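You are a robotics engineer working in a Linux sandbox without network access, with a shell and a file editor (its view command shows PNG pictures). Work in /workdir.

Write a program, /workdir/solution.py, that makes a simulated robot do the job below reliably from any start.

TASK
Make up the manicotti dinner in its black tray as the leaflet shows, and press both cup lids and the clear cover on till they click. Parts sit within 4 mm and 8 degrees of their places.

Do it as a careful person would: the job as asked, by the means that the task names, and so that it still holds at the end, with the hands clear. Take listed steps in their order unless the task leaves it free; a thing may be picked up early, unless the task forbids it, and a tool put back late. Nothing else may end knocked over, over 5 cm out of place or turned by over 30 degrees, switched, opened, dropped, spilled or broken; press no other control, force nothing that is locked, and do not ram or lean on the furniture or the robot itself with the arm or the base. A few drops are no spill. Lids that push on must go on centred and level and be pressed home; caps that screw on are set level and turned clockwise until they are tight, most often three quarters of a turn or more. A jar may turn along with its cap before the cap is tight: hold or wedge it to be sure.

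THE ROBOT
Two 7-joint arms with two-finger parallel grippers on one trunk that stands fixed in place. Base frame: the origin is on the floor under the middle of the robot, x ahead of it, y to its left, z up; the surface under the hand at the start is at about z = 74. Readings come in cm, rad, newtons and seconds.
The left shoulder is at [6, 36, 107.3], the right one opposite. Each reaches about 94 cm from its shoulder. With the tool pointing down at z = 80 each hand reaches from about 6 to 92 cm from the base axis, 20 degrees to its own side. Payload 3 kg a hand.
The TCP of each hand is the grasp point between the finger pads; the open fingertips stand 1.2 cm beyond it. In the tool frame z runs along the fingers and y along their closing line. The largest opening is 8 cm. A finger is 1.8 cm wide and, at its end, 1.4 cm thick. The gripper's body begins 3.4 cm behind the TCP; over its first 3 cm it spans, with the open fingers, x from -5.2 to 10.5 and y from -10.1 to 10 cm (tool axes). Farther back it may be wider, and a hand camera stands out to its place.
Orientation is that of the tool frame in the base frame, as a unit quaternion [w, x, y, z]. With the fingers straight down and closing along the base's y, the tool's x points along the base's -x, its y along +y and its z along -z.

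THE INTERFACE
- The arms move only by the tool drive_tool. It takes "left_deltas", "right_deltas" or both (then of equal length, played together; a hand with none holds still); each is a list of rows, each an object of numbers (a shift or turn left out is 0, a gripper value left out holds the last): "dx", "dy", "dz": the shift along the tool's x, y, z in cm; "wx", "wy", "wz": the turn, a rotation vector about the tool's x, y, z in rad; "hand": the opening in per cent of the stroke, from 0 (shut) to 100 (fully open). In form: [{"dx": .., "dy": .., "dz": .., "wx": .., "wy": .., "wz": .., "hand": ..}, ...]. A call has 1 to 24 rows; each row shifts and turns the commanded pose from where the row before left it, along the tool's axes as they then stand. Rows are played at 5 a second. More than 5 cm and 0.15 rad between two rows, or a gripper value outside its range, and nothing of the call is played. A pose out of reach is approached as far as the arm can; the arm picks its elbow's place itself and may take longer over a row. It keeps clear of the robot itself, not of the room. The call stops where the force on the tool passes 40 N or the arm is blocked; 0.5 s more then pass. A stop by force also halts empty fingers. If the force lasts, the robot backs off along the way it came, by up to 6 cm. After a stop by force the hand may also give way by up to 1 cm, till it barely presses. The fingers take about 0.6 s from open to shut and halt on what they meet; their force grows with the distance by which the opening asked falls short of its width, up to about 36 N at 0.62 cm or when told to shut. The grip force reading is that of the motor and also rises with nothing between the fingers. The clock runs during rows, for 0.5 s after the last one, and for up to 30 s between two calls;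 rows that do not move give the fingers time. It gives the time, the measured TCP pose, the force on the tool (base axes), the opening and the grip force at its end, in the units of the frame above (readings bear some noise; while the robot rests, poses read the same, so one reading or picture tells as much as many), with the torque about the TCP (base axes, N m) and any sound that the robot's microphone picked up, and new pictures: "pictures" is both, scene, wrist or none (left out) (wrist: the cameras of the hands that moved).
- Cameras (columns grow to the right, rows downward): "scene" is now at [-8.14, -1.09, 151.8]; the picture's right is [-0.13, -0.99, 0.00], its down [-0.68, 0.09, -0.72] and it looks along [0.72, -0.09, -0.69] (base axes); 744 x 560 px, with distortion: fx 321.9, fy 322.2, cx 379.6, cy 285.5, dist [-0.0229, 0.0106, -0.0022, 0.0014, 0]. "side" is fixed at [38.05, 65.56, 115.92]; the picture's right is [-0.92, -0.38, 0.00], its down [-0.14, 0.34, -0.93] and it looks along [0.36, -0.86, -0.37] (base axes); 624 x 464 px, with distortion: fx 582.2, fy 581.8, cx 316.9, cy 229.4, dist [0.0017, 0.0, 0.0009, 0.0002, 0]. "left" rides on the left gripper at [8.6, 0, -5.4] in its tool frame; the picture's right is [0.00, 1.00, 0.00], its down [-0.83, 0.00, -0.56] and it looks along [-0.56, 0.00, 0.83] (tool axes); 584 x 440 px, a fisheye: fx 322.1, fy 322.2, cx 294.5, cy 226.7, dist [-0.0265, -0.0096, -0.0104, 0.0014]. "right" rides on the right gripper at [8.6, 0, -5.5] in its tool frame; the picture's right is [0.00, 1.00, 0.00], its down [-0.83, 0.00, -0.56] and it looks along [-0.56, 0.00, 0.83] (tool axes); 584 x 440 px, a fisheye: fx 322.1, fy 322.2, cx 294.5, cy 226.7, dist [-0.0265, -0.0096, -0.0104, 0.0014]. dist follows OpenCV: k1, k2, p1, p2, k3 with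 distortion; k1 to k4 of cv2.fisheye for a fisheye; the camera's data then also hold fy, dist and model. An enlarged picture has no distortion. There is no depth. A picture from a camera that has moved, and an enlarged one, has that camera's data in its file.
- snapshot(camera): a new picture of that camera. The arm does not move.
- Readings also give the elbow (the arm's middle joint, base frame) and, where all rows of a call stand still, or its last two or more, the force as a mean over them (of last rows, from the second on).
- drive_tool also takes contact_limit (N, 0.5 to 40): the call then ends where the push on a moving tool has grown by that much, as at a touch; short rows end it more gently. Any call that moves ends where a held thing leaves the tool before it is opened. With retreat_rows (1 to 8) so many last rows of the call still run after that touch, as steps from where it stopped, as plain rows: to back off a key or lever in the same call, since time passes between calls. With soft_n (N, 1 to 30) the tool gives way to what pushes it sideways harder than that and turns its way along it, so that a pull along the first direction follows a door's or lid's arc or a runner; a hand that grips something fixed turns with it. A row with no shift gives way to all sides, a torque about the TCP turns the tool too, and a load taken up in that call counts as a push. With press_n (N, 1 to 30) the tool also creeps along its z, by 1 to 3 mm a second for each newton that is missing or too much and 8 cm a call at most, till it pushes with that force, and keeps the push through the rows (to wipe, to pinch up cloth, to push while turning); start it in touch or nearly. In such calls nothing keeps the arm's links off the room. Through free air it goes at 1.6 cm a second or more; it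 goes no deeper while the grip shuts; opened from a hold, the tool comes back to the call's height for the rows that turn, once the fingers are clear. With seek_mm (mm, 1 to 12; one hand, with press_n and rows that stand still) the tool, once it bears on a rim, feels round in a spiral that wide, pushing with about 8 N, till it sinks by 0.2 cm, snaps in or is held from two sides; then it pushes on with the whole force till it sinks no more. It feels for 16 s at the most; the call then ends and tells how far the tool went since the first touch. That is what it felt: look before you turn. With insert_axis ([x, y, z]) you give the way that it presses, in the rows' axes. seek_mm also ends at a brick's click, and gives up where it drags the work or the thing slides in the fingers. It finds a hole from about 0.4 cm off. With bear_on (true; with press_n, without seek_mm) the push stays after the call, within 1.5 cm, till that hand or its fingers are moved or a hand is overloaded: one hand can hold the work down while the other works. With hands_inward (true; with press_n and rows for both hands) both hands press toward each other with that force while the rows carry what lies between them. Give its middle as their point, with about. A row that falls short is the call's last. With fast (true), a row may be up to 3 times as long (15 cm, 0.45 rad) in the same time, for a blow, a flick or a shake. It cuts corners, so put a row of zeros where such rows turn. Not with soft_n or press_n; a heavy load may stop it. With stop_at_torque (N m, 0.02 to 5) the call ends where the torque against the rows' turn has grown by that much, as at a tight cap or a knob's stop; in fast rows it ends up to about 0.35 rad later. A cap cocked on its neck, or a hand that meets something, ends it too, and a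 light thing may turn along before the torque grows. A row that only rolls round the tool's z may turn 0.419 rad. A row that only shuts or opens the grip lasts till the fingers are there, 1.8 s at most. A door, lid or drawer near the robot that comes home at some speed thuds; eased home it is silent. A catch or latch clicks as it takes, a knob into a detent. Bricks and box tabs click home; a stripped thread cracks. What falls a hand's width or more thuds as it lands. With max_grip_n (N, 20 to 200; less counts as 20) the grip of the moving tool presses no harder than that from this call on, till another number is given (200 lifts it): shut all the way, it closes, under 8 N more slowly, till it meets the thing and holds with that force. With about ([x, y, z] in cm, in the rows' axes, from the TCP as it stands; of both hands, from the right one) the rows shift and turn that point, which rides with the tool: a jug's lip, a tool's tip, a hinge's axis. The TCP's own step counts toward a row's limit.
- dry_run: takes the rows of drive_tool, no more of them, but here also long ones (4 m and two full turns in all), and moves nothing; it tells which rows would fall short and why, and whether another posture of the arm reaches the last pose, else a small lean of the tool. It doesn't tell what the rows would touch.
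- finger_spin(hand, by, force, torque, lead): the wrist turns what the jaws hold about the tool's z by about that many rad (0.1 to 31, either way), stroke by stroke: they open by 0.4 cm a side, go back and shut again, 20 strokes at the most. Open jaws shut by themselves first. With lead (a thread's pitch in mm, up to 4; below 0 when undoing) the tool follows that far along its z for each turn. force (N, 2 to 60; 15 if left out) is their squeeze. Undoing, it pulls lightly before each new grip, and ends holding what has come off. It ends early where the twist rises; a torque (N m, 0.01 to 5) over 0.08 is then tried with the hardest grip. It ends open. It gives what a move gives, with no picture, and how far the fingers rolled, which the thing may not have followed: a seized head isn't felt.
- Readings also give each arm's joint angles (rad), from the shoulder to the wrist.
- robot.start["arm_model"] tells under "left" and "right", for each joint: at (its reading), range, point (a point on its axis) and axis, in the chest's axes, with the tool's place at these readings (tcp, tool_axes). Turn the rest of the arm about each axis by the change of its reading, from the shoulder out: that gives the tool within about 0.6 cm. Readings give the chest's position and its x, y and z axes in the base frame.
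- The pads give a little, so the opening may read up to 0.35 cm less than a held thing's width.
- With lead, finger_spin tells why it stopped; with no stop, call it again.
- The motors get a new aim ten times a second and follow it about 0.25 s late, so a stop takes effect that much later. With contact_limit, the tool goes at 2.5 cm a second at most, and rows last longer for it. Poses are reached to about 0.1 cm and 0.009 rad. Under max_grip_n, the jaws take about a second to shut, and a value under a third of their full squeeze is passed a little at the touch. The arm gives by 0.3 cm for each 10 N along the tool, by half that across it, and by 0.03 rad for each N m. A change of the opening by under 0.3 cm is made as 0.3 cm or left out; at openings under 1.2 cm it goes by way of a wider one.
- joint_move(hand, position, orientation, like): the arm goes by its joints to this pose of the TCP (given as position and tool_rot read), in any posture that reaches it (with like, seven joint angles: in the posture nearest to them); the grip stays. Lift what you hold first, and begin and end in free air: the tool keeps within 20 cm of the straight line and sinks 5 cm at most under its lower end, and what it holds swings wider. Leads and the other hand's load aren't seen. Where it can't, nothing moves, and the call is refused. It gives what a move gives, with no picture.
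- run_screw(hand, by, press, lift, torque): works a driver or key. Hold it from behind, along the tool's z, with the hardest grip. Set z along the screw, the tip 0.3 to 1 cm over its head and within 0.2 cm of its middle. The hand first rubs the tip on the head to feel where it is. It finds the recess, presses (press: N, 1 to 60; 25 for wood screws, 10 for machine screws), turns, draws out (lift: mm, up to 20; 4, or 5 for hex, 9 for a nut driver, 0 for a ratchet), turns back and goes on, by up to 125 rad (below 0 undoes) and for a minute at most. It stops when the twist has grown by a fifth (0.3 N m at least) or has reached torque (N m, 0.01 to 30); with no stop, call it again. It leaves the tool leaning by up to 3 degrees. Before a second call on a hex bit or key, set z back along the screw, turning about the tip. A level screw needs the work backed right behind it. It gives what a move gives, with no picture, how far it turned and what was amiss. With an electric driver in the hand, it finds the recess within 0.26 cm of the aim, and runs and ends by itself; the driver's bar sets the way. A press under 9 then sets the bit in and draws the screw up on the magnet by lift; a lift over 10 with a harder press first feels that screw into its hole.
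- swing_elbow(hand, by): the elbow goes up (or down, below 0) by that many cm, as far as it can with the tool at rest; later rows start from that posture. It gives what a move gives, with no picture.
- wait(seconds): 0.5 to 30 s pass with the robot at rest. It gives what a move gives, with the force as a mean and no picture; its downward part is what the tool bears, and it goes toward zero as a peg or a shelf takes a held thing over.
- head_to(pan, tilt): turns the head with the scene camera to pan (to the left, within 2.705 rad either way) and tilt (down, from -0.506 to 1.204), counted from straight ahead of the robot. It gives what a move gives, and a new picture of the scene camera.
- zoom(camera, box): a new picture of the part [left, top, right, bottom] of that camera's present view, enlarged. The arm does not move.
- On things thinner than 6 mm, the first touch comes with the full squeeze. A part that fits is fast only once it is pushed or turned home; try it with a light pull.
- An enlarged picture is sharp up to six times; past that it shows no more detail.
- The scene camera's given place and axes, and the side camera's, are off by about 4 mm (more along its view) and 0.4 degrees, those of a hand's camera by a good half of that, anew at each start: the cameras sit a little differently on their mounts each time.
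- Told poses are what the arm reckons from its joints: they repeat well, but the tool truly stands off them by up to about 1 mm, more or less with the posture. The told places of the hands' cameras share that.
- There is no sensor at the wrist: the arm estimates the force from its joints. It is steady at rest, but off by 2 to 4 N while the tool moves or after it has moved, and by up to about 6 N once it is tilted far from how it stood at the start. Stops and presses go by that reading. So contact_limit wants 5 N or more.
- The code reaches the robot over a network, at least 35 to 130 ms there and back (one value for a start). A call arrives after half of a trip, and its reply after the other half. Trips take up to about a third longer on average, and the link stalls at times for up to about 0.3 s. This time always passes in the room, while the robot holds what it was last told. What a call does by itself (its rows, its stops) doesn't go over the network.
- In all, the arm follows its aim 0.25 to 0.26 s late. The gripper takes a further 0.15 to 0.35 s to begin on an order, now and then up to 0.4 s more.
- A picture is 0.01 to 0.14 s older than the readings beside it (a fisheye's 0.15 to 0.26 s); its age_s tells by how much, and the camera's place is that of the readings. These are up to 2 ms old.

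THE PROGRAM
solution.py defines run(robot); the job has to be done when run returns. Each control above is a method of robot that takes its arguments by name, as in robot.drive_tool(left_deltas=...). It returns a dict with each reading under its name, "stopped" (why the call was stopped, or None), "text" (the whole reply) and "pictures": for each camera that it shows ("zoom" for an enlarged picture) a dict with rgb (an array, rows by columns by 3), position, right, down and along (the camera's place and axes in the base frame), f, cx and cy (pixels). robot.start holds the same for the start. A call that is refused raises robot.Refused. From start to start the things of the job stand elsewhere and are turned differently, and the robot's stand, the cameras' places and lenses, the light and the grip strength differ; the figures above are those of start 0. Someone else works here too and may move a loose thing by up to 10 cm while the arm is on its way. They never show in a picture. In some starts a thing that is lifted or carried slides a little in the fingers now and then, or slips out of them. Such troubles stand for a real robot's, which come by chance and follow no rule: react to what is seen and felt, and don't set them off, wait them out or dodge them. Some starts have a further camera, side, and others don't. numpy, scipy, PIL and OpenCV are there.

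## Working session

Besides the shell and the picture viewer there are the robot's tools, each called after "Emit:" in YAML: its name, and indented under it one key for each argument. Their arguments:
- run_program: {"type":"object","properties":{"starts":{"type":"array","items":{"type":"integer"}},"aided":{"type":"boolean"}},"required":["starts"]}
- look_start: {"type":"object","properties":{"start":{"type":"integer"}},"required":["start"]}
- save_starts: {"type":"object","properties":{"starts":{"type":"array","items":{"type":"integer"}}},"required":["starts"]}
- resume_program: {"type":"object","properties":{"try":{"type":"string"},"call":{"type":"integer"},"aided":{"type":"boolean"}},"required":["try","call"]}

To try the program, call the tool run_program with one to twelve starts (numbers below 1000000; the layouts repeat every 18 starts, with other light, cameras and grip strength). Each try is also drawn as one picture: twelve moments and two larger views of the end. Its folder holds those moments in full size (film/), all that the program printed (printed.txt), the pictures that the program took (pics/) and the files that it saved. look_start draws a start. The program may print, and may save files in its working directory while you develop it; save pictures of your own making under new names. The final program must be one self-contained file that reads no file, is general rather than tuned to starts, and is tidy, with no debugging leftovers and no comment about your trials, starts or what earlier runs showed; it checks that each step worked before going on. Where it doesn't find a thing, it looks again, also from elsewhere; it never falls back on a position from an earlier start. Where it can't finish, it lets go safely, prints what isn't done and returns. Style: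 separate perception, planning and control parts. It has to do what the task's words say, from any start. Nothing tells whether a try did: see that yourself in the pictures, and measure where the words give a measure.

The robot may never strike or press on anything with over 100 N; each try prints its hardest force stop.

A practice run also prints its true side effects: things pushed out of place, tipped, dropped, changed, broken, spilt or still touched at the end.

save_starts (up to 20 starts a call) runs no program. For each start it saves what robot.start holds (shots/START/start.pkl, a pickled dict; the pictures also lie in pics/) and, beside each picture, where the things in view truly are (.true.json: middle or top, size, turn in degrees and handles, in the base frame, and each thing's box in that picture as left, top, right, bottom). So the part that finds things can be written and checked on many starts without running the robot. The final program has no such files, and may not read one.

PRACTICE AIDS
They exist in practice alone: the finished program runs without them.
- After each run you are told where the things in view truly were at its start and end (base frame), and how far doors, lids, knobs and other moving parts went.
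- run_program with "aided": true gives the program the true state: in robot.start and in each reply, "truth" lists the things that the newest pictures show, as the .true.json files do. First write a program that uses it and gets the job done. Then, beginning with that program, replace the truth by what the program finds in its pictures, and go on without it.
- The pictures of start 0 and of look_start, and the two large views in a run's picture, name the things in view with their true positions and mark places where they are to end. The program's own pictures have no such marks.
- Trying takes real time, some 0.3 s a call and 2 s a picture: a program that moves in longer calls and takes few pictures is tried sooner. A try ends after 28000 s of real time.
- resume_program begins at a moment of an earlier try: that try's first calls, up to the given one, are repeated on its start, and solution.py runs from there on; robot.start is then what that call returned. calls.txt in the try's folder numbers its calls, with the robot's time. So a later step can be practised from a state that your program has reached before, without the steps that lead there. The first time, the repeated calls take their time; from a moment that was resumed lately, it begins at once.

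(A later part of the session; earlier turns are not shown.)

```bash
cd /workdir && cat src/c_vision.py
```

```text
# ======================================================================================
# Perception
# ======================================================================================


class View:
    """A picture and the camera that took it."""

    def __init__(self, picture, tool=None, opening=FULL_OPENING):
        self.picture = picture
        self.told_axes = np.array([picture["right"], picture["down"], picture["along"]], float)
        self.axes, self.eye = self.told_axes, np.array(picture["position"], float)
        self.focal = picture["f"]
        self.rgb = cv2.GaussianBlur(picture["rgb"].astype(np.float32), (0, 0), 0.7)
        self.maps = {}
        self.clear = self._unobstructed(tool, opening)

    def mounted(self, error):
        """The same picture with the camera shifted and turned on its mount by error."""
        view = copy.copy(self)
        view.eye = self.picture["position"] + error[:3] @ self.told_axes
        view.axes = Rotation.from_rotvec(error[3:]).as_matrix() @ self.told_axes
        return view

    def project(self, points):
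        local = (points - self.eye) @ self.axes.T
        x, y, z = local[..., 0], local[..., 1], local[..., 2]
        model = self.picture.get("model")
        if model == "fisheye":
            r = np.maximum(np.hypot(x, y), 1e-9)
            angle = np.minimum(np.arctan2(r, z), 1.3)
            bent = angle * np.polyval([*self.picture["dist"][::-1], 1], angle ** 2)
            x, y = x * bent / r, y * bent / r
        else:
            x, y = x / np.maximum(z, 1e-3), y / np.maximum(z, 1e-3)
            if model is not None:
                k1, k2, p1, p2, k3 = self.picture["dist"]
                r2 = x * x + y * y
                scale = np.polyval([k3, k2, k1, 1], r2)
                x, y = (x * scale + 2 * p1 * x * y + p2 * (r2 + 2 * x * x),
                        y * scale + 2 * p2 * x * y + p1 * (r2 + 2 * y * y))
        return np.stack([self.focal * x + self.picture["cx"],
                         self.picture.get("fy", self.focal) * y + self.picture["cy"]], -1)

    def pixels_per_cm(self, points):
        return self.focal / np.linalg.norm(points - self.eye, axis=-1)

    def _unobstructed(self, tool, opening):
        """1 where the picture shows the room, 0 on the gripper and outside the lens's circle."""
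        rows, columns = self.rgb.shape[:2]
        clear = np.ones((rows, columns), np.float32)
        if tool is not None:
            clear[:] = 0
            middle = (round(self.picture["cx"]), round(self.picture["cy"]))
            cv2.circle(clear, middle, round(0.97 * self.focal), 1, -1)
            for side, pair in itertools.product((1, -1), zip(FINGER, FINGER[1:])):
                corners = [[x, side * (opening / 2 + y), z + 0.05] for z, near, far in pair
                           for y in (near + 0.1, far + 0.15) for x in (-1.0, 1.05)]
                pixels = self.project(tool.apply(np.array(corners)))
                cv2.fillConvexPoly(clear, cv2.convexHull(np.int32(pixels.round())), 0)
            palm = self.project(tool.apply(np.linspace([2.1, -12, PALM_Z], [2.1, 12, PALM_Z], 25)))
            cv2.fillPoly(clear, [np.int32([*palm, (2 * columns, rows), (-columns, rows)])], 0)
        return clear

    def colour(self, colour):
        """How much each pixel has that colour, from 0 to 1."""
        if colour not in self.maps:
            (middle, spread), saturated, bright = colour
            hue, saturation, value = cv2.split(cv2.cvtColor(self.rgb, cv2.COLOR_RGB2HSV))
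            off = np.abs((hue - middle + 180) % 360 - 180) / spread
            self.maps[colour] = ramp(off, 1.4, 0.9) * ramp(saturation, *saturated) * ramp(value, *bright)
        return self.maps[colour]

    def tone(self, weights):
        """A weighted sum of the logarithms of red, green and blue."""
        if weights not in self.maps:
            self.maps[weights] = np.log(self.rgb + 10) @ np.float32(weights)
        return self.maps[weights]

    def behind(self, bodies):
        """The same view with the pixels of these convex bodies (arrays of points) left out."""
        view = copy.copy(self)
        view.clear = self.clear.copy()
        for body in bodies:
            if (unit(body - self.eye) @ self.axes[2]).min() > 0.1:
                points, normals, _ = silhouette(body, self.eye, 40)
                cv2.fillPoly(view.clear, [np.int32(self.project(points + 0.1 * normals).round())], 0)
        return view


def sample(image, pixels):
    """The image's values at an array of pixel positions; 0 outside it."""
    flat = np.float32(np.clip(pixels, -9, 9999)).reshape(-1, 2)
    padded = np.pad(flat, ((0, 256 - len(flat) % 256), (0, 0))).reshape(-1, 256, 2)
    values = cv2.remap(image, padded, None, cv2.INTER_LINEAR).reshape(-1, *image.shape[2:])
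    return values[:len(flat)].reshape(pixels.shape[:-1] + image.shape[2:])


def silhouette(skin, eye, count):
    """Evenly spread points on the outline of a convex body seen from eye; their normals, tangents."""
    along = unit(skin.mean(0) - eye)
    right = unit(np.cross(along, np.eye(3)[np.argmin(np.abs(along))]))
    rays = skin - eye
    flat = rays @ np.array([right, np.cross(along, right)]).T / np.maximum(rays @ along, 0.1)[:, None]
    hull = cv2.convexHull(np.float32(flat * 1000), returnPoints=False).ravel()
    corners = skin[np.append(hull, hull[0])]
    lengths = np.linalg.norm(np.diff(unit(corners - eye), axis=0), axis=1) + 1e-9
    places = np.interp(np.linspace(0, lengths.sum(), count, endpoint=False) + 1e-6,
                       np.append(0, np.cumsum(lengths)), np.arange(len(corners)))
    side = np.minimum(places.astype(int), len(hull) - 1)
    steps = np.diff(corners, axis=0)[side]
    points = corners[side] + (places - side)[:, None] * steps
    normals = unit(np.cross(steps, points - eye))
    return points, normals * np.sign((normals * (points - skin.mean(0))).sum(1))[:, None], unit(steps)


def ring(frame, radius, count, facing=1):
    """Points on a circle round the frame's z, their normals (inward if facing is -1), tangents."""
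    normals = circle(1, count) @ frame.R.T
    return frame.p + radius * normals, facing * normals, np.cross(frame.R[:, 2], normals)


def joined(*outlines):
    return tuple(np.vstack(arrays) for arrays in zip(*outlines))


def those(outline, chosen):
    return tuple(array[chosen] for array in outline)


def level_outline(pose, points, normals):
    """An outline from points and normals in the frame of pose, its tangents level in that frame."""
    return pose.apply(points), normals @ pose.R.T, np.cross(Z, normals) @ pose.R.T


def filled(points, normals, margin):
    """Points inside an outline, and points margin outside it."""
    middle, inner = points.mean(0), points - 0.6 * margin * normals
    return np.vstack([middle + share * (inner - middle) for share in (1, 0.6)]), points + margin * normals


class PartModel:
    """The edges of a part across which its tone falls; those under floor (a height) are hidden."""

    def __init__(self, kind, floor=0.0, fallen=False):
        self.kind, self.tone, self.floor, self.fallen = kind, kind.tone, floor, fallen

    def outline(self, pose, eye):
        outline = silhouette(pose.apply(self.kind.form.skin), eye, 90)
        seen_from = pose.inverse().apply(eye)
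        steepness = (seen_from[2] - SAUCE_TOP) / np.hypot(*seen_from[:2])
        if self.kind.form is CUP and steepness > 0.25:
            wall = those(outline, pose.inverse().apply(outline[0])[:, 2] < 1)
            points, normals, tangents = ring(pose @ Pose(SAUCE_TOP * Z), SAUCE_RADIUS, 50)
            behind_wall = (normals @ (eye - pose.p) > 0) & (steepness < 0.75)
            points[behind_wall] += (CUP_TOP - SAUCE_TOP) * pose.R[:, 2]
            outline = joined(wall, (points, normals, tangents))
        if self.kind.form is ROLL and abs(seen_from[0]) - 5 > 0.4 * np.hypot(*seen_from[1:]):
            end = pose @ Pose(5 * np.sign(seen_from[0]) * X, turn(Y, 90))
            filling = ring(end, FILLING_RADIUS, 36, -1)
            outline = joined(outline, those(filling, filling[1] @ unit(eye - end.p) < 0))
        return those(outline, outline[0][:, 2] > self.floor)

    def image(self, view):
        return view.colour(self.kind.shade(self.fallen))

    def probes(self, pose, eye):
        if self.kind.form is CUP and not self.fallen:
            return filled(*ring(pose @ Pose(SAUCE_TOP * Z), SAUCE_RADIUS, 40)[:2], 0.45)
        return filled(*silhouette(pose.apply(self.kind.form.skin), eye, 40)[:2], 0.45)


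class CoverModel:
    """The cover's outline, its white flange and its handle, all lighter than what is around."""

    tone = COVER.tone

    def outline(self, pose, eye):
        points, normals = rectangle(*COVER_HALF, 1.0, 1.5)
        points, normals = those((points + COVER_FLANGE * Z, normals),
                                ((points - pose.inverse().apply(eye)) * normals).sum(1) > 1)
        return joined(silhouette(pose.apply(SHELL), eye, 80), silhouette(pose.apply(HANDLE), eye, 70),
                      level_outline(pose, points, normals),
                      level_outline(pose, points - COVER_BAND * normals, -normals))

    def image(self, view):
        return view.tone(self.tone)

    def probes(self, pose, eye):
        flange = rectangle(*np.subtract(COVER_HALF, COVER_BAND / 2), 1.0, 1.0)[0] + COVER_FLANGE * Z
        handle = lattice([-3, -0.5, HANDLE_TOP], [3, 0.5, HANDLE_TOP], 0.5)
        points, normals, _ = silhouette(pose.apply(SHELL), eye, 90)
        dome = rectangle(9.0, 4.5, 1.0, 0.0)[0] + DOME_TOP * Z
        return pose.apply(np.vstack([flange, handle])), np.vstack([points + 0.8 * normals, pose.apply(dome)])


class BoardModel:
    """The blue board's outline."""

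    tone = (-1.0, 1.0, 0.0)

    def outline(self, pose, eye):
        return silhouette(pose.apply(BOARD_BODY), eye, 120)

    def image(self, view):
        return view.tone(self.tone)

    def probes(self, pose, eye):
        points, normals, _ = self.outline(pose, eye)
        return points - 0.7 * normals, points + 0.7 * normals


class TrayModel:
    """The tray's pockets and walls, which are darker than its deck, and its rim against the table."""

    tone = (-0.7, -0.7, -0.7)

    def __init__(self):
        edges = []
        for middle in SLOTS:
            points, normals = rectangle(*SLOT_HALF, 0.55, 0.35)
            edges.append((points + middle, normals))
        for middles, radius in ((BALL_POCKETS, BALL_POCKET), (CUP_POCKETS, CUP_POCKET)):
            edges += [(circle(radius, 28) + middle, circle(1, 28)) for middle in middles]
        self.pockets = joined(*edges)
        self.walls = rectangle(*np.subtract(TRAY_HALF, TRAY_WALL + 0.04), 0.55, 0.8)
        self.rim = rectangle(*np.subtract(TRAY_HALF, TRAY_WALL / 2), 1.8, 1.2)

    def outline(self, pose, eye):
        eye = pose.inverse().apply(eye)
        (feet, outward), (rim, rim_normals) = (those(edge, ((edge[0] - eye) * edge[1]).sum(1) > 2.5)
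                                               for edge in (self.walls, self.rim))
        points, normals = joined(self.pockets, (feet, -outward))
        points = points + TRAY_DECK * Z
        rays = eye - points
        at_rim = points + rays * ((TRAY_RIM - TRAY_DECK + 0.2) / rays[:, 2:])
        open_to_view = (np.abs(at_rim[:, :2]) < np.subtract(TRAY_HALF, 0.5)).all(1)
        return level_outline(pose, *joined(those((points, normals), open_to_view), (rim + TRAY_RIM * Z, rim_normals)))

    def image(self, view):
        return view.tone(self.tone)

    def probes(self, pose, eye):
        return filled(*silhouette(pose.apply(TRAY_BODY), eye, 90)[:2], 0.7)


STEP = 0.5          # pixels between the samples on a line across an edge
SPAN = 4            # samples on each side of an edge that its test looks at
PIXEL_NOISE = 2.0
FAR_REACHES = (1.5, 1.0, 0.6, 0.35, 0.25)       # cm to either side of an outline, round by round
NEAR_REACHES = (0.8, 0.5, 0.3, 0.2, 0.13)


def lines_across(pixels, across, along, offsets):
    """Pixel positions on three close lines across an edge at each of its pixels."""
    return (pixels[:, None, None] + offsets[:, None, None] * across[:, None, None]
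            + np.array([-1.5, 0, 1.5])[:, None] * along[:, None, None])


def halfway(view, pixels, across, along):
    """Move edge pixels to where the colour is halfway between that of the two sides."""
    offsets = np.arange(-2.75, 3, STEP)
    colours = sample(view.rgb, lines_across(pixels, across, along, offsets)).mean(2)
    inner, outer = colours[:, :2].mean(1), colours[:, -2:].mean(1)
    share = np.einsum("ijc,ic->ij", colours - outer[:, None], inner - outer)
    share /= ((inner - outer) ** 2).sum(1)[:, None] + 1e-6
    return pixels + np.clip(STEP * (share.clip(0, 1) - 0.5).sum(1), -1.5, 1.5)[:, None] * across


def find_edges(view, model, pose, reach):
    """Look across the model's outline, reach cm to either side, for a fall of its tone.

    Gives the outline's points (model frame), the pixels found, their normals, their weights,
    and how many points of the outline were in view.
    """
    points, normals, tangents = model.outline(pose, view.eye)
    pixels = view.project(points)
    along = unit(view.project(points + 0.01 * tangents) - pixels)
    across = along[:, ::-1] * [1, -1]
    across *= np.sign(((view.project(points + 0.01 * normals) - pixels) * across).sum(1))[:, None]
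    widths = np.clip(reach * view.pixels_per_cm(points), 2.5, 40)
    steps = int(widths.max(initial=2.5) / STEP) + 1
    offsets = np.arange(-steps - SPAN, steps + SPAN + 1) * STEP
    lines = lines_across(pixels, across, along, offsets)
    profiles = np.lib.stride_tricks.sliding_window_view(
        sample(view.tone(model.tone), lines).mean(2), 2 * SPAN + 1, axis=1)
    clear = np.lib.stride_tricks.sliding_window_view(
        sample(view.clear, lines[:, :, 1]), 2 * SPAN + 1, axis=1).min(2) > 0.99
    fall = np.maximum(profiles[..., :SPAN].mean(2) - profiles[..., -SPAN:].mean(2), 0) * clear
    offsets = offsets[SPAN:-SPAN]
    nearness = np.abs(offsets) / widths[:, None]
    peaks = (fall >= np.roll(fall, 1, 1)) & (fall >= np.roll(fall, -1, 1)) & (nearness <= 1)
    best = (np.sqrt(fall) * (1 - 0.4 * nearness ** 2) * peaks).argmax(1).clip(1, len(offsets) - 2)
    rows = np.arange(len(best))
    found = peaks[rows, best] & (fall[rows, best] > 0.06) & clear[rows, best - 1] & clear[rows, best + 1]
    hits = halfway(view, (pixels + offsets[best, None] * across)[found], across[found], along[found])
    return (pose.inverse().apply(points[found]), hits, across[found],
            np.minimum(fall[rows, best][found] / 0.3, 1), clear[:, steps].sum())


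def adjust(model, scene, spread, reaches):
    """Fit unknowns with a normal prior of that spread so that the model lies on its edges.

    scene(unknowns) lists (view, pose of the model). Gives the unknowns and the share of the
    visible outline that was found where the fit puts it.
    """
    state = np.zeros(len(spread))
    for reach in reaches:
        edges = [find_edges(view, model, pose, reach) for view, pose in scene(state)]
        weights = np.concatenate([edge[3] for edge in edges])
        scales = np.concatenate([np.maximum(0.3 * reach * view.pixels_per_cm(pose.apply(edge[0])), 0.8)
                                 for (view, pose), edge in zip(scene(state), edges)])

        def misses(unknowns):
            return np.concatenate([((view.project(pose.apply(points)) - hits) * across).sum(1)
                                   for (view, pose), (points, hits, across, *_) in zip(scene(unknowns), edges)])

        miss = misses(state)
        slopes = np.stack([(misses(state + 1e-4 * e) - miss) / 1e-4 for e in np.eye(len(state))], 1)
        change = np.zeros(len(state))
        for softness in (3, 2, 1.4, 1, 1, 1):
            trust = weights / (1 + ((miss + slopes @ change) / (softness * scales)) ** 2) ** 2 / PIXEL_NOISE ** 2
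            change = -np.linalg.solve(slopes.T * trust @ slopes + np.diag(spread ** -2.0),
                                      slopes.T * trust @ miss + state / spread ** 2)
        state = state + change
    agreeing = (np.abs(miss + slopes @ change) < 1.5 * scales).sum()
    return state, agreeing / max(sum(edge[4] for edge in edges), 25)


def fit(model, views, guess, spread, reaches, axes=np.eye(3)):
    """The pose near guess at which the model matches the views, and how well it does."""
    def scene(change):
        pose = guess.nudged(change, axes)
        return [(view, pose) for view in views]

    change, quality = adjust(model, scene, np.array(spread, float), reaches)
    return guess.nudged(change, axes), quality


TRAY, BOARD = TrayModel(), BoardModel()
SCENE_MOUNT_SPREAD = (0.4, 0.4, 0.6, 0.007, 0.007, 0.007)
HAND_MOUNT_SPREAD = (0.2, 0.2, 0.3, 0.006, 0.006, 0.006)


def calibrate(views, tray, tray_spread, mount_spread, mount=np.zeros(6)):
    """Find the tray's pose together with the error of the mount of the camera that took the views."""
    def scene(unknowns):
        pose = tray.nudged(unknowns[:6])
        return [(view.mounted(mount + unknowns[6:]), pose) for view in views]

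    spread = np.array([tray_spread, tray_spread, 0.02, 1e-4, 1e-4, tray_spread / 20, *mount_spread])
    found, quality = adjust(TRAY, scene, spread, (1.2, 0.8, 0.5, 0.3, 0.2, 0.12, 0.1))
    return tray.nudged(found[:6]), mount + found[6:], quality


def best_calibration(attempt, starts, enough):
    """The best result of attempt over the starts, the smallest first; it stops at a quality that is enough."""
    results = []
    for start in sorted(starts, key=np.linalg.norm):
        results.append(attempt(start))
        if results[-1][2] > enough:
            break
    return max(results, key=lambda result: result[2])


def calibrate_hand(views, tray):
    """Calibrate a hand's camera on a tray that may stand some centimetres off the guess."""
    tray, _, _ = best_calibration(lambda shift: calibrate(views, tray.shifted(shift), 0.6, HAND_MOUNT_SPREAD),
                                  lattice([-4.5, -4.5, 0], [4.5, 4.5, 0], 1.5), 0.75)
    return calibrate(views, tray, 0.6, HAND_MOUNT_SPREAD)


def calibrate_head(views, tray):
    """The error of the mount of the scene camera, found on a tray whose pose is known."""
    starts = lattice([0, 0, 0, -0.024, -0.024, 0], [0, 0, 0, 0.024, 0.024, 0], 0.008)
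    return best_calibration(lambda mount: calibrate(views, tray, 1e-3, SCENE_MOUNT_SPREAD, mount), starts, 0.85)[1]


CELL = 0.3


def search(view, model, middle, half, turns):
    """Match the model in each of the turns at each place within half of middle, at middle's height.

    Gives the local best matches as (score, pose), the best first.
    """
    probes = []
    for R in turns:
        sets = model.probes(Pose(middle, R), view.eye)
        rays = [points - view.eye for points in sets]
        level = [view.eye + ray * (middle[2] - view.eye[2]) / np.minimum(ray[:, 2:], -0.1) for ray in rays]
        probes.append([np.rint((points - middle)[:, :2].clip(-24, 24) / CELL).astype(int) for points in level])
    rim = max(np.abs(cells).max() for pair in probes for cells in pair)
    counts = np.rint(np.broadcast_to(half, 2) / CELL).astype(int) + rim
    grid = np.stack(np.meshgrid(*[np.arange(-n, n + 1) * CELL for n in counts], 0.0, indexing="ij"), -1)
    grid = grid[:, :, 0] + middle
    pixels = view.project(grid)
    seen = sample(view.clear, pixels)
    top = cv2.GaussianBlur(sample(model.image(view), pixels) * seen, (0, 0), 0.6)
    seen = cv2.GaussianBlur(seen, (0, 0), 0.6)
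    scores = []
    for pair in probes:
        means = []
        for cells in pair:
            kernel = np.zeros((2 * rim + 1, 2 * rim + 1), np.float32)
            np.add.at(kernel, tuple((cells + rim).T), 1 / len(cells))
            share = cv2.filter2D(seen, -1, kernel)
            means.append((cv2.filter2D(top, -1, kernel) / np.maximum(share, 1e-3), share))
        (inside, share), (outside, _) = means
        scores.append(((inside - outside) * ramp(share, 0.2, 0.7))[rim:-rim, rim:-rim])
    best, which = np.max(scores, 0), np.argmax(scores, 0)
    peaks = np.argwhere((best >= cv2.dilate(best, np.ones((7, 7)))) & (best > 0.1))
    return sorted(((best[i, j], Pose(grid[i + rim, j + rim], turns[which[i, j]])) for i, j in peaks),
                  key=lambda match: -match[0])
```

```bash
cd /workdir && cat src/d_world.py
```

```text
FALLEN_RISE = 2.4               # about how high over the table a part lies that has fallen on the tray
TIPPED = 28                     # a cup or lid that leans by more degrees has to be stood up first
NEARBY, FAR_OFF = 3.0, 11.0     # how far from its last place a part is looked for
LOOKALIKES = ({SPINACH, PESTO}, {MARINARA, MEATBALL}, {MARINARA, CHEESE}, {LID, MEATBALL})


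def model_of(kind, floor=0.0, fallen=False):
    return CoverModel() if kind is COVER else PartModel(kind, floor, fallen)


def yaws(step, near=0.0, within=90):
    return [turn(Z, near + i * step) for i in range(-(within // step), within // step + 1)]


def postures(form, fallen, near=0.0, within=90):
    """The turns in which to look for a part; a long one within so many degrees of the yaw near."""
    level = yaws({ROLL: 9, DOME: 5}[form], near, within) if form in (ROLL, DOME) else [np.eye(3)]
    return level + [R @ lean for R in level for lean in form.leans if fallen]


def tilt_of(form, pose):
    """By how many degrees a part leans."""
    if form is ROLL:
        return abs(90 - angle_between(pose.R[:, 0], Z))
    return 0.0 if form is BALL else angle_between(pose.R[:, 2], Z)


def tidied(form, pose):
    """The same pose with the turns that the part's shape doesn't show taken out."""
    if form is BALL:
        return Pose(pose.p)
    if form is ROLL:
        along = pose.R[:, 0] * (1 if pose.R[0, 0] >= 0 else -1)
        side = unit(np.cross(Z, along))
        return Pose(pose.p, np.stack([along, side, np.cross(along, side)], 1))
    return pose if form is DOME else Pose(pose.p, swing(Z, pose.R[:, 2]))


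def has_colour(view, kind, pose):
    """Whether a part at that pose shows its kind's colour, and more of it than of other kinds of its form."""
    if not kind.colour:
        return True
    fallen = tilt_of(kind.form, pose) > TIPPED
    pixels = view.project(PartModel(kind, fallen=fallen).probes(pose, view.eye)[0])
    clear = sample(view.clear, pixels)
    shares = {other: (sample(view.colour(other.shade(fallen)), pixels) * clear).sum() / max(clear.sum(), 10)
              for other in KINDS if other.form is kind.form}
    return shares[kind] > 0.2 and shares[kind] == max(shares.values())


def with_label_ahead(views, pose):
    """The cover's pose, turned round if need be so that the printed label is where it belongs."""
    def print_contrast(candidate):
        contrasts = [0.0]
        for view in views:
            pixels = view.project(candidate.apply(LABEL))
            if sample(view.clear, pixels).min() > 0.5:
                contrasts.append(sample(view.tone((0.33, 0.33, 0.33)), pixels).std())
        return max(contrasts)

    return max((pose, pose @ Pose(R=turn(Z, 180))), key=print_contrast)


class World:
    """What is known of the table: the tray, the board, the leaflet, the parts and their seats."""

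    def __init__(self):
        self.tray = self.tray_home = self.board = None
        self.parts = []
        self.seats = leaflet_seats()

    # ---- where things are ----

    def over_tray(self, point, margin=0.0):
        return (np.abs(self.tray.inverse().apply(point)[..., :2]) < np.add(TRAY_HALF, margin)).all(-1)

    def over_board(self, point, margin=0.0):
        if self.board is None:
            return np.zeros(np.shape(point)[:-1], bool)
        return (np.abs(self.board.inverse().apply(point)[..., :2]) < np.add(BOARD_HALF, margin)).all(-1)

    def seat_pose(self, seat):
        return self.tray @ seat.local

    def seat_near(self, form, point, within=0.8):
        """The seat for that form which lies under the point, if there is one."""
        for seat in self.seats:
            ready = seat.under is None or seat.under.part is not None
            if seat.kind.form is form and ready and np.linalg.norm((self.seat_pose(seat).p - point)[:2]) < within:
                return seat
        return None

    def rest_height(self, form, point):
        """The height of the origin of such a part when it rests there."""
        seat = self.seat_near(form, point)
        if seat is not None:
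            return self.seat_pose(seat).p[2]
        if self.over_tray(point):
            return self.tray.p[2] + TRAY_DECK + form.foot
        return TABLE_Z + BOARD_THICKNESS * self.over_board(point) + form.foot

    def resting_points(self, form, eye, point):
        """Where on the line of sight through the point such a part would be at rest, the likeliest first."""
        ray = (point - eye) / (point - eye)[2]
        heights = [self.seat_pose(seat).p[2] for seat in self.seats if seat.kind.form is form][:1]
        heights += [TABLE_Z + form.foot + thickness for thickness in (BOARD_THICKNESS, 0)]
        points = [point + ray * (height - point[2]) for height in heights]
        return [there + ray * (self.rest_height(form, there) - there[2]) for there in points
                if abs(self.rest_height(form, there) - there[2]) < 0.3]

    def is_sunk(self, form, pose):
        """Whether a part at that pose would reach into what lies under it."""
        points = pose.apply(form.skin)
        floor = TABLE_Z + BOARD_THICKNESS * self.over_board(points, -0.5) + TRAY_FLOOR * self.over_tray(points)
        return (points[:, 2] < floor - 0.25).any()

    def lies_flat(self, part):
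        """Whether a part rests level on the table, on the board, on the tray's deck or in a seat."""
        return (tilt_of(part.form, part.pose) < 0.5
                and abs(part.pose.p[2] - self.rest_height(part.form, part.pose.p)) < 0.25)

    def loose(self, kind):
        seated = [seat.part for seat in self.seats]
        return [part for part in self.parts if part.kind is kind and part not in seated]

    def is_free(self, part, pose, margin):
        """Whether the part would keep that far from all other parts at that pose."""
        others = [other.pose.apply(other.form.body) for other in self.parts if other is not part]
        return not others or cKDTree(np.vstack(others)).query(pose.apply(part.form.body))[0].min() > margin

    def is_in(self, part, seat):
        """Whether the part lies well in that seat."""
        goal = self.seat_pose(seat)
        off = part.pose.p - goal.p
        askew = angle_between(part.pose.R[:, 0], goal.R[:, 0]) if part.form in (ROLL, DOME) else 0
        return (np.linalg.norm(off[:2]) < 0.36 and abs(off[2]) < 0.25 and askew < 3.5
                and tilt_of(part.form, part.pose) < part.form.level_within)

    def obstacles(self, without=None):
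        """Points on everything that is known to stand on the table, but for one part."""
        if self.tray is None:
            return np.zeros((0, 3))
        walls = [rectangle(*np.subtract(TRAY_HALF, inset), 0.3, 0)[0] + TRAY_RIM * Z for inset in (0, TRAY_WALL)]
        deck = lattice([*np.negative(TRAY_HALF), TRAY_DECK], [*TRAY_HALF, TRAY_DECK], 0.6)
        holder = [rectangle(*np.subtract(HOLDER_HALF, inset), 0.6, 0)[0] + HOLDER_TOP * Z for inset in (0, 0.8)]
        points = [self.tray.apply(np.vstack([*walls, deck, *holder, LEAFLET_ZONE]))]
        if self.board is not None:
            top = lattice([*np.negative(BOARD_HALF), BOARD_THICKNESS], [*BOARD_HALF, BOARD_THICKNESS], 0.6)
            points.append(self.board.apply(top))
        return np.vstack(points + [part.pose.apply(part.form.body) for part in self.parts if part is not without])

    # ---- from afar ----

    def find_tray(self, overview, views):
        """Look for the tray all over the overview and fit it in the other views. Tells if it was found."""
        fits = [fit(TRAY, views, pose @ Pose(R=turn(Z, spin)), [1, 1, 0.3, 1e-4, 1e-4, 0.05], FAR_REACHES)
                for _, pose in search(overview, TRAY, WORK_MIDDLE, WORK_HALF, yaws(6))[:3]
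                for spin in (0, 180)]
        pose, quality = max(fits, key=lambda result: result[1], default=(None, 0))
        if quality > 0.6:
            self.tray = self.tray_home = Pose([*pose.p[:2], TABLE_Z], turn(Z, pose.yaw))
        return quality > 0.6

    def find_board(self, overview):
        for _, pose in search(overview, BOARD, WORK_MIDDLE, WORK_HALF, yaws(5))[:1]:
            self.board = fit(BOARD, [overview], pose, [1, 1, 0.02, 1e-4, 1e-4, 0.05], FAR_REACHES)[0]

    def find_loose_parts(self, looks):
        """Replace the parts that aren't seated by those seen in looks: (view, middle, half size)."""
        self.parts = [seat.part for seat in self.seats if seat.part is not None]
        for fallen, kind in itertools.product((False, True), KINDS):
            for pose, view in self.sightings(looks, kind, fallen) if self.lacks(kind) else ():
                if self.lacks(kind) and not self.is_taken(kind, pose, view.eye, fallen):
                    pose = with_label_ahead([look[0] for look in looks], pose) if kind is COVER else pose
                    self.parts.append(Part(kind, tidied(kind.form, pose)))

    def lacks(self, kind):
        return sum(part.kind is kind for part in self.parts) < kind.count

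    def sightings(self, looks, kind, fallen):
        """Poses at which the looks show such a part, upright or fallen, each with its view; the surest first."""
        rise = FALLEN_RISE if fallen else 0 if kind in (LID, COVER) else BOARD_THICKNESS
        model, height = model_of(kind, fallen=fallen), TABLE_Z + kind.form.foot + rise
        matches = [(score * (0.4 if self.is_taken(kind, pose, view.eye, False) else 1), pose, view)
                   for view, middle, half in looks
                   for score, pose in search(view, model, np.append(middle, height), half,
                                             postures(kind.form, fallen))[:12]
                   if score > 0.25 and not self.is_taken(kind, pose, view.eye, fallen)]
        found = []
        for score, pose, view in sorted(matches, key=lambda match: -match[0])[:12]:
            pose, quality = self.refine_far(view, kind, pose, fallen)
            if quality > 0.4 and has_colour(view, kind, pose):
                found.append((quality * score ** 0.5, pose, view))
        return [entry[1:] for entry in sorted(found, key=lambda entry: -entry[0])]

    def is_taken(self, kind, pose, eye, fallen, but=None):
        """Whether a known part explains a match at that pose; a fallen part may lie on one of another kind."""
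        for part in self.parts:
            if part is not but and (part.kind is kind or {part.kind, kind} in LOOKALIKES and not fallen):
                rays = unit(part.pose.apply(part.form.body * 0.6) - eye)
                if np.linalg.norm(np.cross(rays, pose.p - eye), axis=1).min() < 0.7:
                    return True
        return False

    def refine_far(self, view, kind, pose, fallen):
        """Fit a match seen from afar; if it is upright, on whatever it must be resting."""
        yaw = 0.15 if kind.form in (ROLL, DOME) else 1e-4
        if fallen:
            return fit(model_of(kind), [view], pose, [0.8, 0.8, 0.8, 0.12, 0.12, yaw], FAR_REACHES, pose.R)
        pose, quality = fit(model_of(kind), [view], pose, [1, 1, 0.02, 1e-4, 1e-4, yaw], FAR_REACHES[1:])
        points = self.resting_points(kind.form, view.eye, pose.p)
        return (Pose(points[0], pose.R) if points else pose), quality

    # ---- from close by ----

    def in_front(self, view, part):
        """The view without the parts that stand between its camera and this one."""
        distance = np.linalg.norm(part.pose.p - view.eye)
        return view.behind([other.pose.apply(other.form.skin) for other in self.parts
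                            if other is not part and other.kind is not COVER
                            and np.linalg.norm(other.pose.p - view.eye) < distance])

    def see_tray(self, view, held=None):
        """Measure the tray afresh; the parts in it go along."""
        bodies = [part.pose.apply(part.form.skin) for part in self.parts]
        tray, quality = fit(TRAY, [view.behind(bodies)], self.tray_home,
                            [0.1, 0.1, 0.08, 0.003, 0.003, 0.004], (0.5, 0.3, 0.2, 0.12))
        if quality > 0.45:
            change = tray @ self.tray.inverse()
            for part in self.parts:
                if part is not held and self.over_tray(part.pose.p):
                    part.pose = change @ part.pose
            self.tray = tray
        return quality > 0.45

    def measure(self, views, kind, guess):
        """Fit a part that lies near guess: at rest on its support if the views agree, else freely."""
        form, eye = kind.form, views[0].eye
        model = model_of(kind, self.tray.p[2] + TRAY_DECK + 0.1 if self.over_tray(guess.p) else 0)
        yaw = 0.2 if form in (ROLL, DOME) else 1e-4
        lean = {BALL: 1e-4, DOME: 0.05}.get(form, 0.12) * len(views)
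        free, free_quality = fit(model, views, guess, [1, 1, 0.8, lean, lean, yaw], NEAR_REACHES, guess.R)
        free = tidied(form, free)
        point = min(self.resting_points(form, eye, free.p), key=lambda p: abs(p[2] - free.p[2]), default=None)
        if point is not None:
            low = free.p[2] - point[2] < (0.9 if form is BALL else 0.55) / len(views) ** 0.5
            sunk = len(views) == 1 and self.is_sunk(form, free)
            if low and (tilt_of(form, free) < form.level_within or sunk):
                level, quality = fit(model, views, Pose(point, turn(Z, free.yaw)),
                                     [1, 1, 0.05, 0.002, 0.002, yaw], NEAR_REACHES[1:])
                if quality > 0.45:
                    return tidied(form, level), (quality + free_quality) / 2
        return free, free_quality

    def guesses(self, view, part, within, fallen):
        """Poses up to that far from the part's at which the view may show it, upright or fallen on something."""
        point = part.pose.p
        heights = TABLE_Z + part.form.foot + FALLEN_RISE * np.arange(0.25, 2, 0.5) if fallen else point[2:]
        turns = postures(part.form, fallen, part.pose.yaw, 90 if within > NEARBY else 20)
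        model = model_of(part.kind, fallen=fallen)
        return [pose for height in heights if within
                for score, pose in search(view, model, np.append(point[:2], height), within, turns)[:4]
                if score > 0.2]

    def take_best_fit(self, views, part, guesses):
        """Give the part the pose that fits best from these guesses. Tells how well it fits; 0 if none does."""
        kind, fallen, fits = part.kind, len(views) > 1, []

        def believable(pose):
            return not all(self.is_taken(kind, pose, view.eye, fallen, part) for view in views)

        for guess in filter(believable, guesses):
            pose, quality = self.measure(views, kind, guess)
            if quality > 0.45 and believable(pose) and any(has_colour(view, kind, pose) for view in views):
                fits.append((quality - 0.015 * np.linalg.norm(pose.p - part.pose.p), quality, pose))
        _, quality, pose = max(fits, key=lambda result: result[0], default=(0, 0, part.pose))
        turned_round = kind is COVER and pose.R[:, 0] @ part.pose.R[:, 0] < 0
        part.pose = pose @ Pose(R=turn(Z, 180)) if turned_round else pose
        return quality

    def see_part(self, view, part, within):
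        """Measure a part afresh, looking up to that far from where it was. Tells how well it was seen."""
        view = self.in_front(view, part)
        return self.take_best_fit([view], part, [part.pose] + self.guesses(view, part, within, False))

    def study(self, views, part):
        """Measure a part that may lie any way, in views from several sides. Tells how well it was seen."""
        views = [self.in_front(view, part) for view in views]
        self.take_best_fit(views, part, [part.pose] + self.guesses(views[-1], part, FAR_OFF, True))
        turns = postures(part.form, True, part.pose.yaw, 0)
        self.take_best_fit(views, part, [part.pose] + [Pose(part.pose.p, R) for R in turns])
        return self.take_best_fit(views, part, [part.pose])

    def confirm(self, view, seat):
        """Whether the view shows the seat's part in it."""
        part, pose = seat.part, self.seat_pose(seat)
        part.pose = pose
        seen = self.see_part(view, part, 0) and np.linalg.norm((part.pose.p - pose.p)[:2]) < 0.6
        part.pose = pose
        return seen

    def see_neighbours(self, view, part):
        """Measure the loose parts near this one afresh, as far as the view shows them well."""
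        for other in self.parts:
            near = np.linalg.norm(other.pose.p - part.pose.p) < 10
            if other is not part and near and other in self.loose(other.kind) and other.kind is not COVER:
                if sample(view.clear, view.project(other.pose.apply(other.form.skin))).mean() > 0.8:
                    self.see_part(view, other, 0)


def measure_held(view, kind, tool, expected):
    """The pose of a held part in the tool's frame, where it may have slid or tipped between the pads."""
    form, model, guess = kind.form, model_of(kind), tool @ expected
    yaw = 0.015 if form in (ROLL, DOME) else 1e-4
    tip = 1e-4 if form is BALL else 0.1
    starts = [(0, 0), (0.6, 0)] + ([] if form is BALL else [(0.2, 0.1), (0.2, -0.1)])
    fits = []
    for sunk, tipped in starts:
        start = tool @ Pose(sunk * Z, turn(Y, np.degrees(tipped))) @ expected
        fits.append(fit(model, [view], start, [0.35, 0.12, 0.4, tip / 10, tip, yaw], NEAR_REACHES, tool.R))
    pose, quality = max(fits, key=lambda result: result[1] - 0.1 * np.linalg.norm(result[0].p - guess.p))
    tipped = abs(np.degrees(Rotation.from_matrix(pose.R @ guess.R.T).as_rotvec() @ tool.R[:, 1]))
    if form is not BALL and tipped < 0.7 * form.level_within:
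        pose, quality = fit(model, [view], Pose(pose.p, guess.R), [0.2, 0.12, 0.2, 0.003, 0.004, yaw],
                            NEAR_REACHES[1:], tool.R)
    return tool.inverse() @ pose, quality
```

```bash
cd /workdir && cat src/e_planning.py
```

```text
# ======================================================================================
# Planning
# ======================================================================================

PITCHES = (-16, -8, 0, 4, 8, 12, 15)            # degrees that the fingers lean away from the hand's camera
SLANTED_HOLDS = [(pitch, shift * np.sign(pitch), height)    # for a part that has tipped over
                 for pitch in range(-90, 91, 10) for shift in (0, 0.8) for height in (1.0, 0.5)]
MOST_LEAN = 52
WRIST_RANGE = (-120, 112)
LEAST_REACH, LEAST_ROOM = 0.6, 0.2
STOPOVER_COST = 1.5
ROLLING_STROKE = 2.6                            # after this a round part has rolled out from under the fingers


def pointing_down(point, yaw=0.0, pitch=0.0):
    return Pose(point, turn(Z, yaw) @ turn(Y, -pitch) @ DOWN)


def bearing(side, point):
    """The direction, in degrees, in which the point lies from that arm's shoulder."""
    x, y, _ = point - SHOULDER[side]
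    return np.degrees(np.arctan2(y, x))


def spare_reach(side, tool):
    """How much farther the arm could stretch at that pose of its tool."""
    along = tool.R[:, 2]
    wrist = tool.p - WRIST_TO_TCP * along - SHOULDER[side]
    depth = wrist @ along
    return ARM_LENGTH - np.hypot(depth, np.sqrt(wrist @ wrist - depth ** 2) - WRIST_OFFSET)


def wrist_roll(side, tool):
    """About how the arm's last joint stands at that pose of its tool, in degrees."""
    roll = SIDES[side] * (Pose(R=tool.R @ DOWN).yaw - bearing(side, tool.p))
    return (roll + 225) % 360 - 225


def lean_of(tool):
    return angle_between(tool.R[:, 2], -Z)


def able_hands(tool):
    return [side for side in SIDES if lean_of(tool) < MOST_LEAN
            and spare_reach(side, tool) > LEAST_REACH and WRIST_RANGE[0] < wrist_roll(side, tool) < WRIST_RANGE[1]]


def posture_cost(side, tool):
    return 0.025 * lean_of(tool) + 0.003 * abs(wrist_roll(side, tool)) + 1.5 * max(1.8 - spare_reach(side, tool), 0)


def finger_room(tool, width, obstacles):
    """How far each finger can open from a part of that width; below zero where the hand doesn't fit."""
    local = tool.inverse().apply(obstacles)
    high = local[local[:, 2] < PALM_Z + 0.5]
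    if any(((high > low - 0.5) & (high < top + 0.5)).all(1).any() for low, top in HAND_BOXES):
        return -np.inf
    if tool.apply(hand_points(width))[:, 2].min() < TABLE_Z + 0.05:
        return -np.inf
    x, y, z = np.abs(local[:, 0]), np.abs(local[:, 1]) - width / 2, local[:, 2]
    beside = (x < FINGER_HALF_WIDTH + 0.25) & (y > 0.05) & (z < FINGER[0][0])
    heights, _, backs = np.array(FINGER[::-1]).T
    return np.min(y[beside] - np.interp(z[beside], heights, backs), initial=2.0)


@dataclass
class Grasp:
    tool: Pose
    room: float
    cost: float


def grasps(form, pose, obstacles, tools=None, holds=None):
    """The best grasp of a part at that pose for each way to hold it: hand, pitch, shift, height and end.

    tools, the present poses of the hands, makes those grasps cheaper that need little turning.
    holds lists the pitches, shifts and heights to try in place of the usual ones.
    """
    near = obstacles[np.linalg.norm((obstacles - pose.p)[:, :2], axis=1) < 17]
    near = near[near[:, 2] > pose.p[2] - 3]
    best = {}
    holds = itertools.product(PITCHES, form.shifts, form.heights) if holds is None else holds
    for (pitch, shift, height), spin in itertools.product(holds, form.spins):
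        point = (height + 0.5 * abs(np.sin(np.radians(pitch)))) * Z - shift * turn(Z, spin)[:, 0]
        tool = pose @ pointing_down(point, spin, pitch)
        able = able_hands(tool)
        room = finger_room(tool, form.width, near) if able else 0
        for side in able if room > LEAST_ROOM else ():
            cost = (posture_cost(side, tool) + 0.12 * abs(shift) + 4 * abs(height - form.heights[0])
                    + 1.5 * max(1.0 - room, 0) + 4 * max(0.45 - room, 0)
                    + (0.004 * tools[side].gap(tool)[1] if tools else 0))
            way = (side, pitch, shift, height, spin if form is DOME else 0)
            if way not in best or cost < best[way].cost:
                best[way] = Grasp(tool, room, cost)
    return best


@dataclass
class Move:
    """One hand takes a part and sets it in a seat; cost includes what is left to do after that."""

    side: str
    part: Part
    seat: Seat
    pick: Grasp
    place: Grasp
    cost: float


def cheapest_way(picks, places):
    """The cost and the way to hold a part that suit both ends of a move best."""
    return min(((pick.cost + places[way].cost, way) for way, pick in picks.items() if way in places),
               default=(np.inf, None))


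def board_spots(world, part, margin):
    """A few places on the board, near the right arm, where a part has that much free board around it."""
    if world.board is None or part.form is DOME:
        return []
    half = BOARD_HALF - np.abs(part.form.body[:, :2]).max(0) - margin
    height = BOARD_THICKNESS + part.form.foot
    poses = [world.board @ Pose(point) for point in lattice([*-half, height], [*half, height], 2.5)]
    poses.sort(key=lambda pose: np.linalg.norm(pose.p - SHOULDER["right"]))
    return list(itertools.islice((pose for pose in poses if world.is_free(part, pose, margin)), 0, 6, 2))


def stopovers(world, part, seat):
    """Empty seats and free spots on the board where a part can wait for the other hand."""
    seats = [other for other in world.seats if other.kind.form is part.form and other is not seat
             and not other.clicks and world.is_free(part, world.seat_pose(other), 0.3)]
    spots = [Seat("board", part.kind, world.tray.inverse() @ pose) for pose in board_spots(world, part, 1.5)]
    return [stop for stop in seats + spots if np.linalg.norm(world.seat_pose(stop).p - part.pose.p) > 1.5]


def plan_righting(world, part, tools):
    """A move that takes a tipped cup or lid at a slant and leaves it on the board so that it stands up.

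    Where that can't be done at once, a cup is first laid on its side there.
    """
    form, obstacles = part.form, world.obstacles(without=part)
    picks = grasps(form, part.pose, obstacles, tools, SLANTED_HOLDS)
    holds = {way[1:4] for way in picks}
    for leans in ((np.eye(3), *leans_all_round(20)), leans_all_round(CUP_ON_SIDE) if form is CUP else ()):
        moves = []
        for spot, lean in itertools.product(board_spots(world, part, 4.0)[:1], leans):
            pose = spot @ Pose(-((form.body @ lean[2]).min() + form.foot) * Z, lean)
            there = grasps(form, pose, obstacles, holds=holds)
            cost, way = cheapest_way(picks, there)
            if way:
                stop = Seat("board", part.kind, world.tray.inverse() @ pose)
                moves.append(Move(way[0], part, stop, picks[way], there[way], cost))
        if moves:
            return min(moves, key=lambda move: move.cost)
    return None


def plan_move(world, part, seat, tools):
    """The next move that brings the part to its seat, straight or by a stopover; None if there is none."""
    if part.form in (CUP, DISC) and tilt_of(part.form, part.pose) > TIPPED:
        return plan_righting(world, part, tools)
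    obstacles = world.obstacles(without=part)
    picks = grasps(part.form, part.pose, obstacles, tools)
    places = grasps(part.form, world.seat_pose(seat), obstacles)
    cost, way = cheapest_way(picks, places)
    move = way and Move(way[0], part, seat, picks[way], places[way], cost)
    for stop in stopovers(world, part, seat) if picks and cost > STOPOVER_COST else ():
        there = grasps(part.form, world.seat_pose(stop), obstacles)
        first, way = cheapest_way(picks, there)
        total = first + cheapest_way(there, places)[0] + STOPOVER_COST * (1 if stop in world.seats else 2)
        if total < cost:
            cost, move = total, Move(way[0], part, stop, picks[way], there[way], total)
    return move


def poses_over(part, height):
    """The hands that reach a point that high over the part and their poses there, the easiest first."""
    options = []
    for pitch, shift, spin in itertools.product(PITCHES, part.form.shifts, part.form.spins):
        tool = part.pose @ pointing_down(height * Z - shift * turn(Z, spin)[:, 0], spin, pitch)
        options += [(posture_cost(side, tool) + 0.12 * shift, side, tool) for side in able_hands(tool)]
    return [option[1:] for option in sorted(options, key=lambda option: option[0])]


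@dataclass
class Drag:
    """Shut fingers, at the pose tool, bear on a part's top and draw it along by a level vector."""

    side: str
    tool: Pose
    by: np.ndarray


def plan_drag(world, part):
    """The drag that gets a hemmed-in part to where it is easiest to take; None if there is none."""
    form, obstacles = part.form, world.obstacles(without=part)
    faces = ConvexHull(form.skin).equations

    def overlap(by):
        near = part.pose.shifted(by).inverse().apply(obstacles)
        near = near[np.linalg.norm(near, axis=1) < 6]
        return np.max(-(near @ faces[:, :3].T + faces[:, 3]).max(1), initial=0.0)

    options = []
    for direction in circle(1, 8) @ turn(Z, part.pose.yaw).T if form not in (CUP, DOME) else ():
        rolls = form is BALL or form is ROLL and abs(direction @ part.pose.R[:, 0]) < 0.9
        for length in range(2, 6 if rolls else 20, 2):
            if max(overlap(gone * direction) for gone in (length - 1, length)) > overlap(0 * X) + 0.25:
                break
            costs = [grasp.cost for grasp in grasps(form, part.pose.shifted(length * direction), obstacles).values()]
            stroke = ROLLING_STROKE if rolls else length
            options.append((min(costs, default=np.inf) + 0.2 * length, stroke * direction))
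    for cost, by in sorted(options, key=lambda option: option[0]):
        for side, tool in poses_over(part, form.foot + FINGER[0][0]) if cost < np.inf else ():
            path = [tool.shifted(share * by + 0.2 * Z) for share in np.linspace(0, 1, 8)]
            if all(side in able_hands(pose) and finger_room(pose, 0, obstacles) > 0 for pose in path):
                return Drag(side, tool, by)
    return None


def setting_pose(form, tool, held, goal):
    """The pose of the tool, near the given one, that brings a part held like that to the goal."""
    now = (tool @ held).R
    if form is DOME:
        correction = goal.R @ now.T
    elif form is ROLL:
        correction = swing(now[:, 0], goal.R[:, 0] * np.sign(now[:, 0] @ goal.R[:, 0]))
    else:
        correction = np.eye(3) if form is BALL else swing(now[:, 2], goal.R[:, 2])
    return Pose(goal.p - correction @ tool.R @ held.p, correction @ tool.R)


class Relief:
    """The height of what stands on the table, widened by a centimetre all round."""

    SIZE, CELL = 400, 0.5

    def __init__(self, obstacles):
        heights = np.full((self.SIZE, self.SIZE), TABLE_Z, np.float32)
        np.maximum.at(heights, self.cells(obstacles), obstacles[:, 2])
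        self.heights = cv2.dilate(heights, np.ones((5, 5)))

    def cells(self, points):
        cells = np.rint((points - WORK_MIDDLE)[:, :2] / self.CELL).astype(int) + self.SIZE // 2
        return tuple(cells.clip(0, self.SIZE - 1).T)

    def safe_height(self, tool, bulk):
        """The lowest height of the TCP at which bulk, points in the tool's frame, clears everything."""
        points = tool.apply(bulk)
        return tool.p[2] + (self.heights[self.cells(points)] - points[:, 2]).max()


def at_least(pose, height):
    return pose.shifted(max(height - pose.p[2], 0) * Z)


def route(side, start, end, bulk, relief, margin):
    """Poses that take the tool up, across and down to end, no higher than it must go."""
    middle = start.toward(end, 0.5)
    if abs(wrist_roll(side, start) - wrist_roll(side, end)
           + SIDES[side] * (bearing(side, start.p) - bearing(side, end.p))) > 180:
        middle = Pose(middle.p, turn(Z, 180) @ middle.R)
    ways = []
    for detour in (0, 4, 8):
        corners = [start, middle.shifted(-detour * X), end]
        height = margin + max(relief.safe_height(a.toward(b, share), bulk) for a, b in zip(corners, corners[1:])
                              for share in np.linspace(0, 1, 14))
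        ways.append((height + 0.2 * detour, [at_least(pose, height) for pose in corners] + [end]))
    return min(ways, key=lambda way: way[0])[1]


def lookout(side, point, turned=0):
    """A pose over the point, or as near it as the arm reaches, turned so far from the way the arm points."""
    while spare_reach(side, pointing_down(point)) < 3:
        point = point + 0.5 * unit((SHOULDER[side] - point) * [1, 1, 0])
    return pointing_down(point, bearing(side, point) + turned)
```

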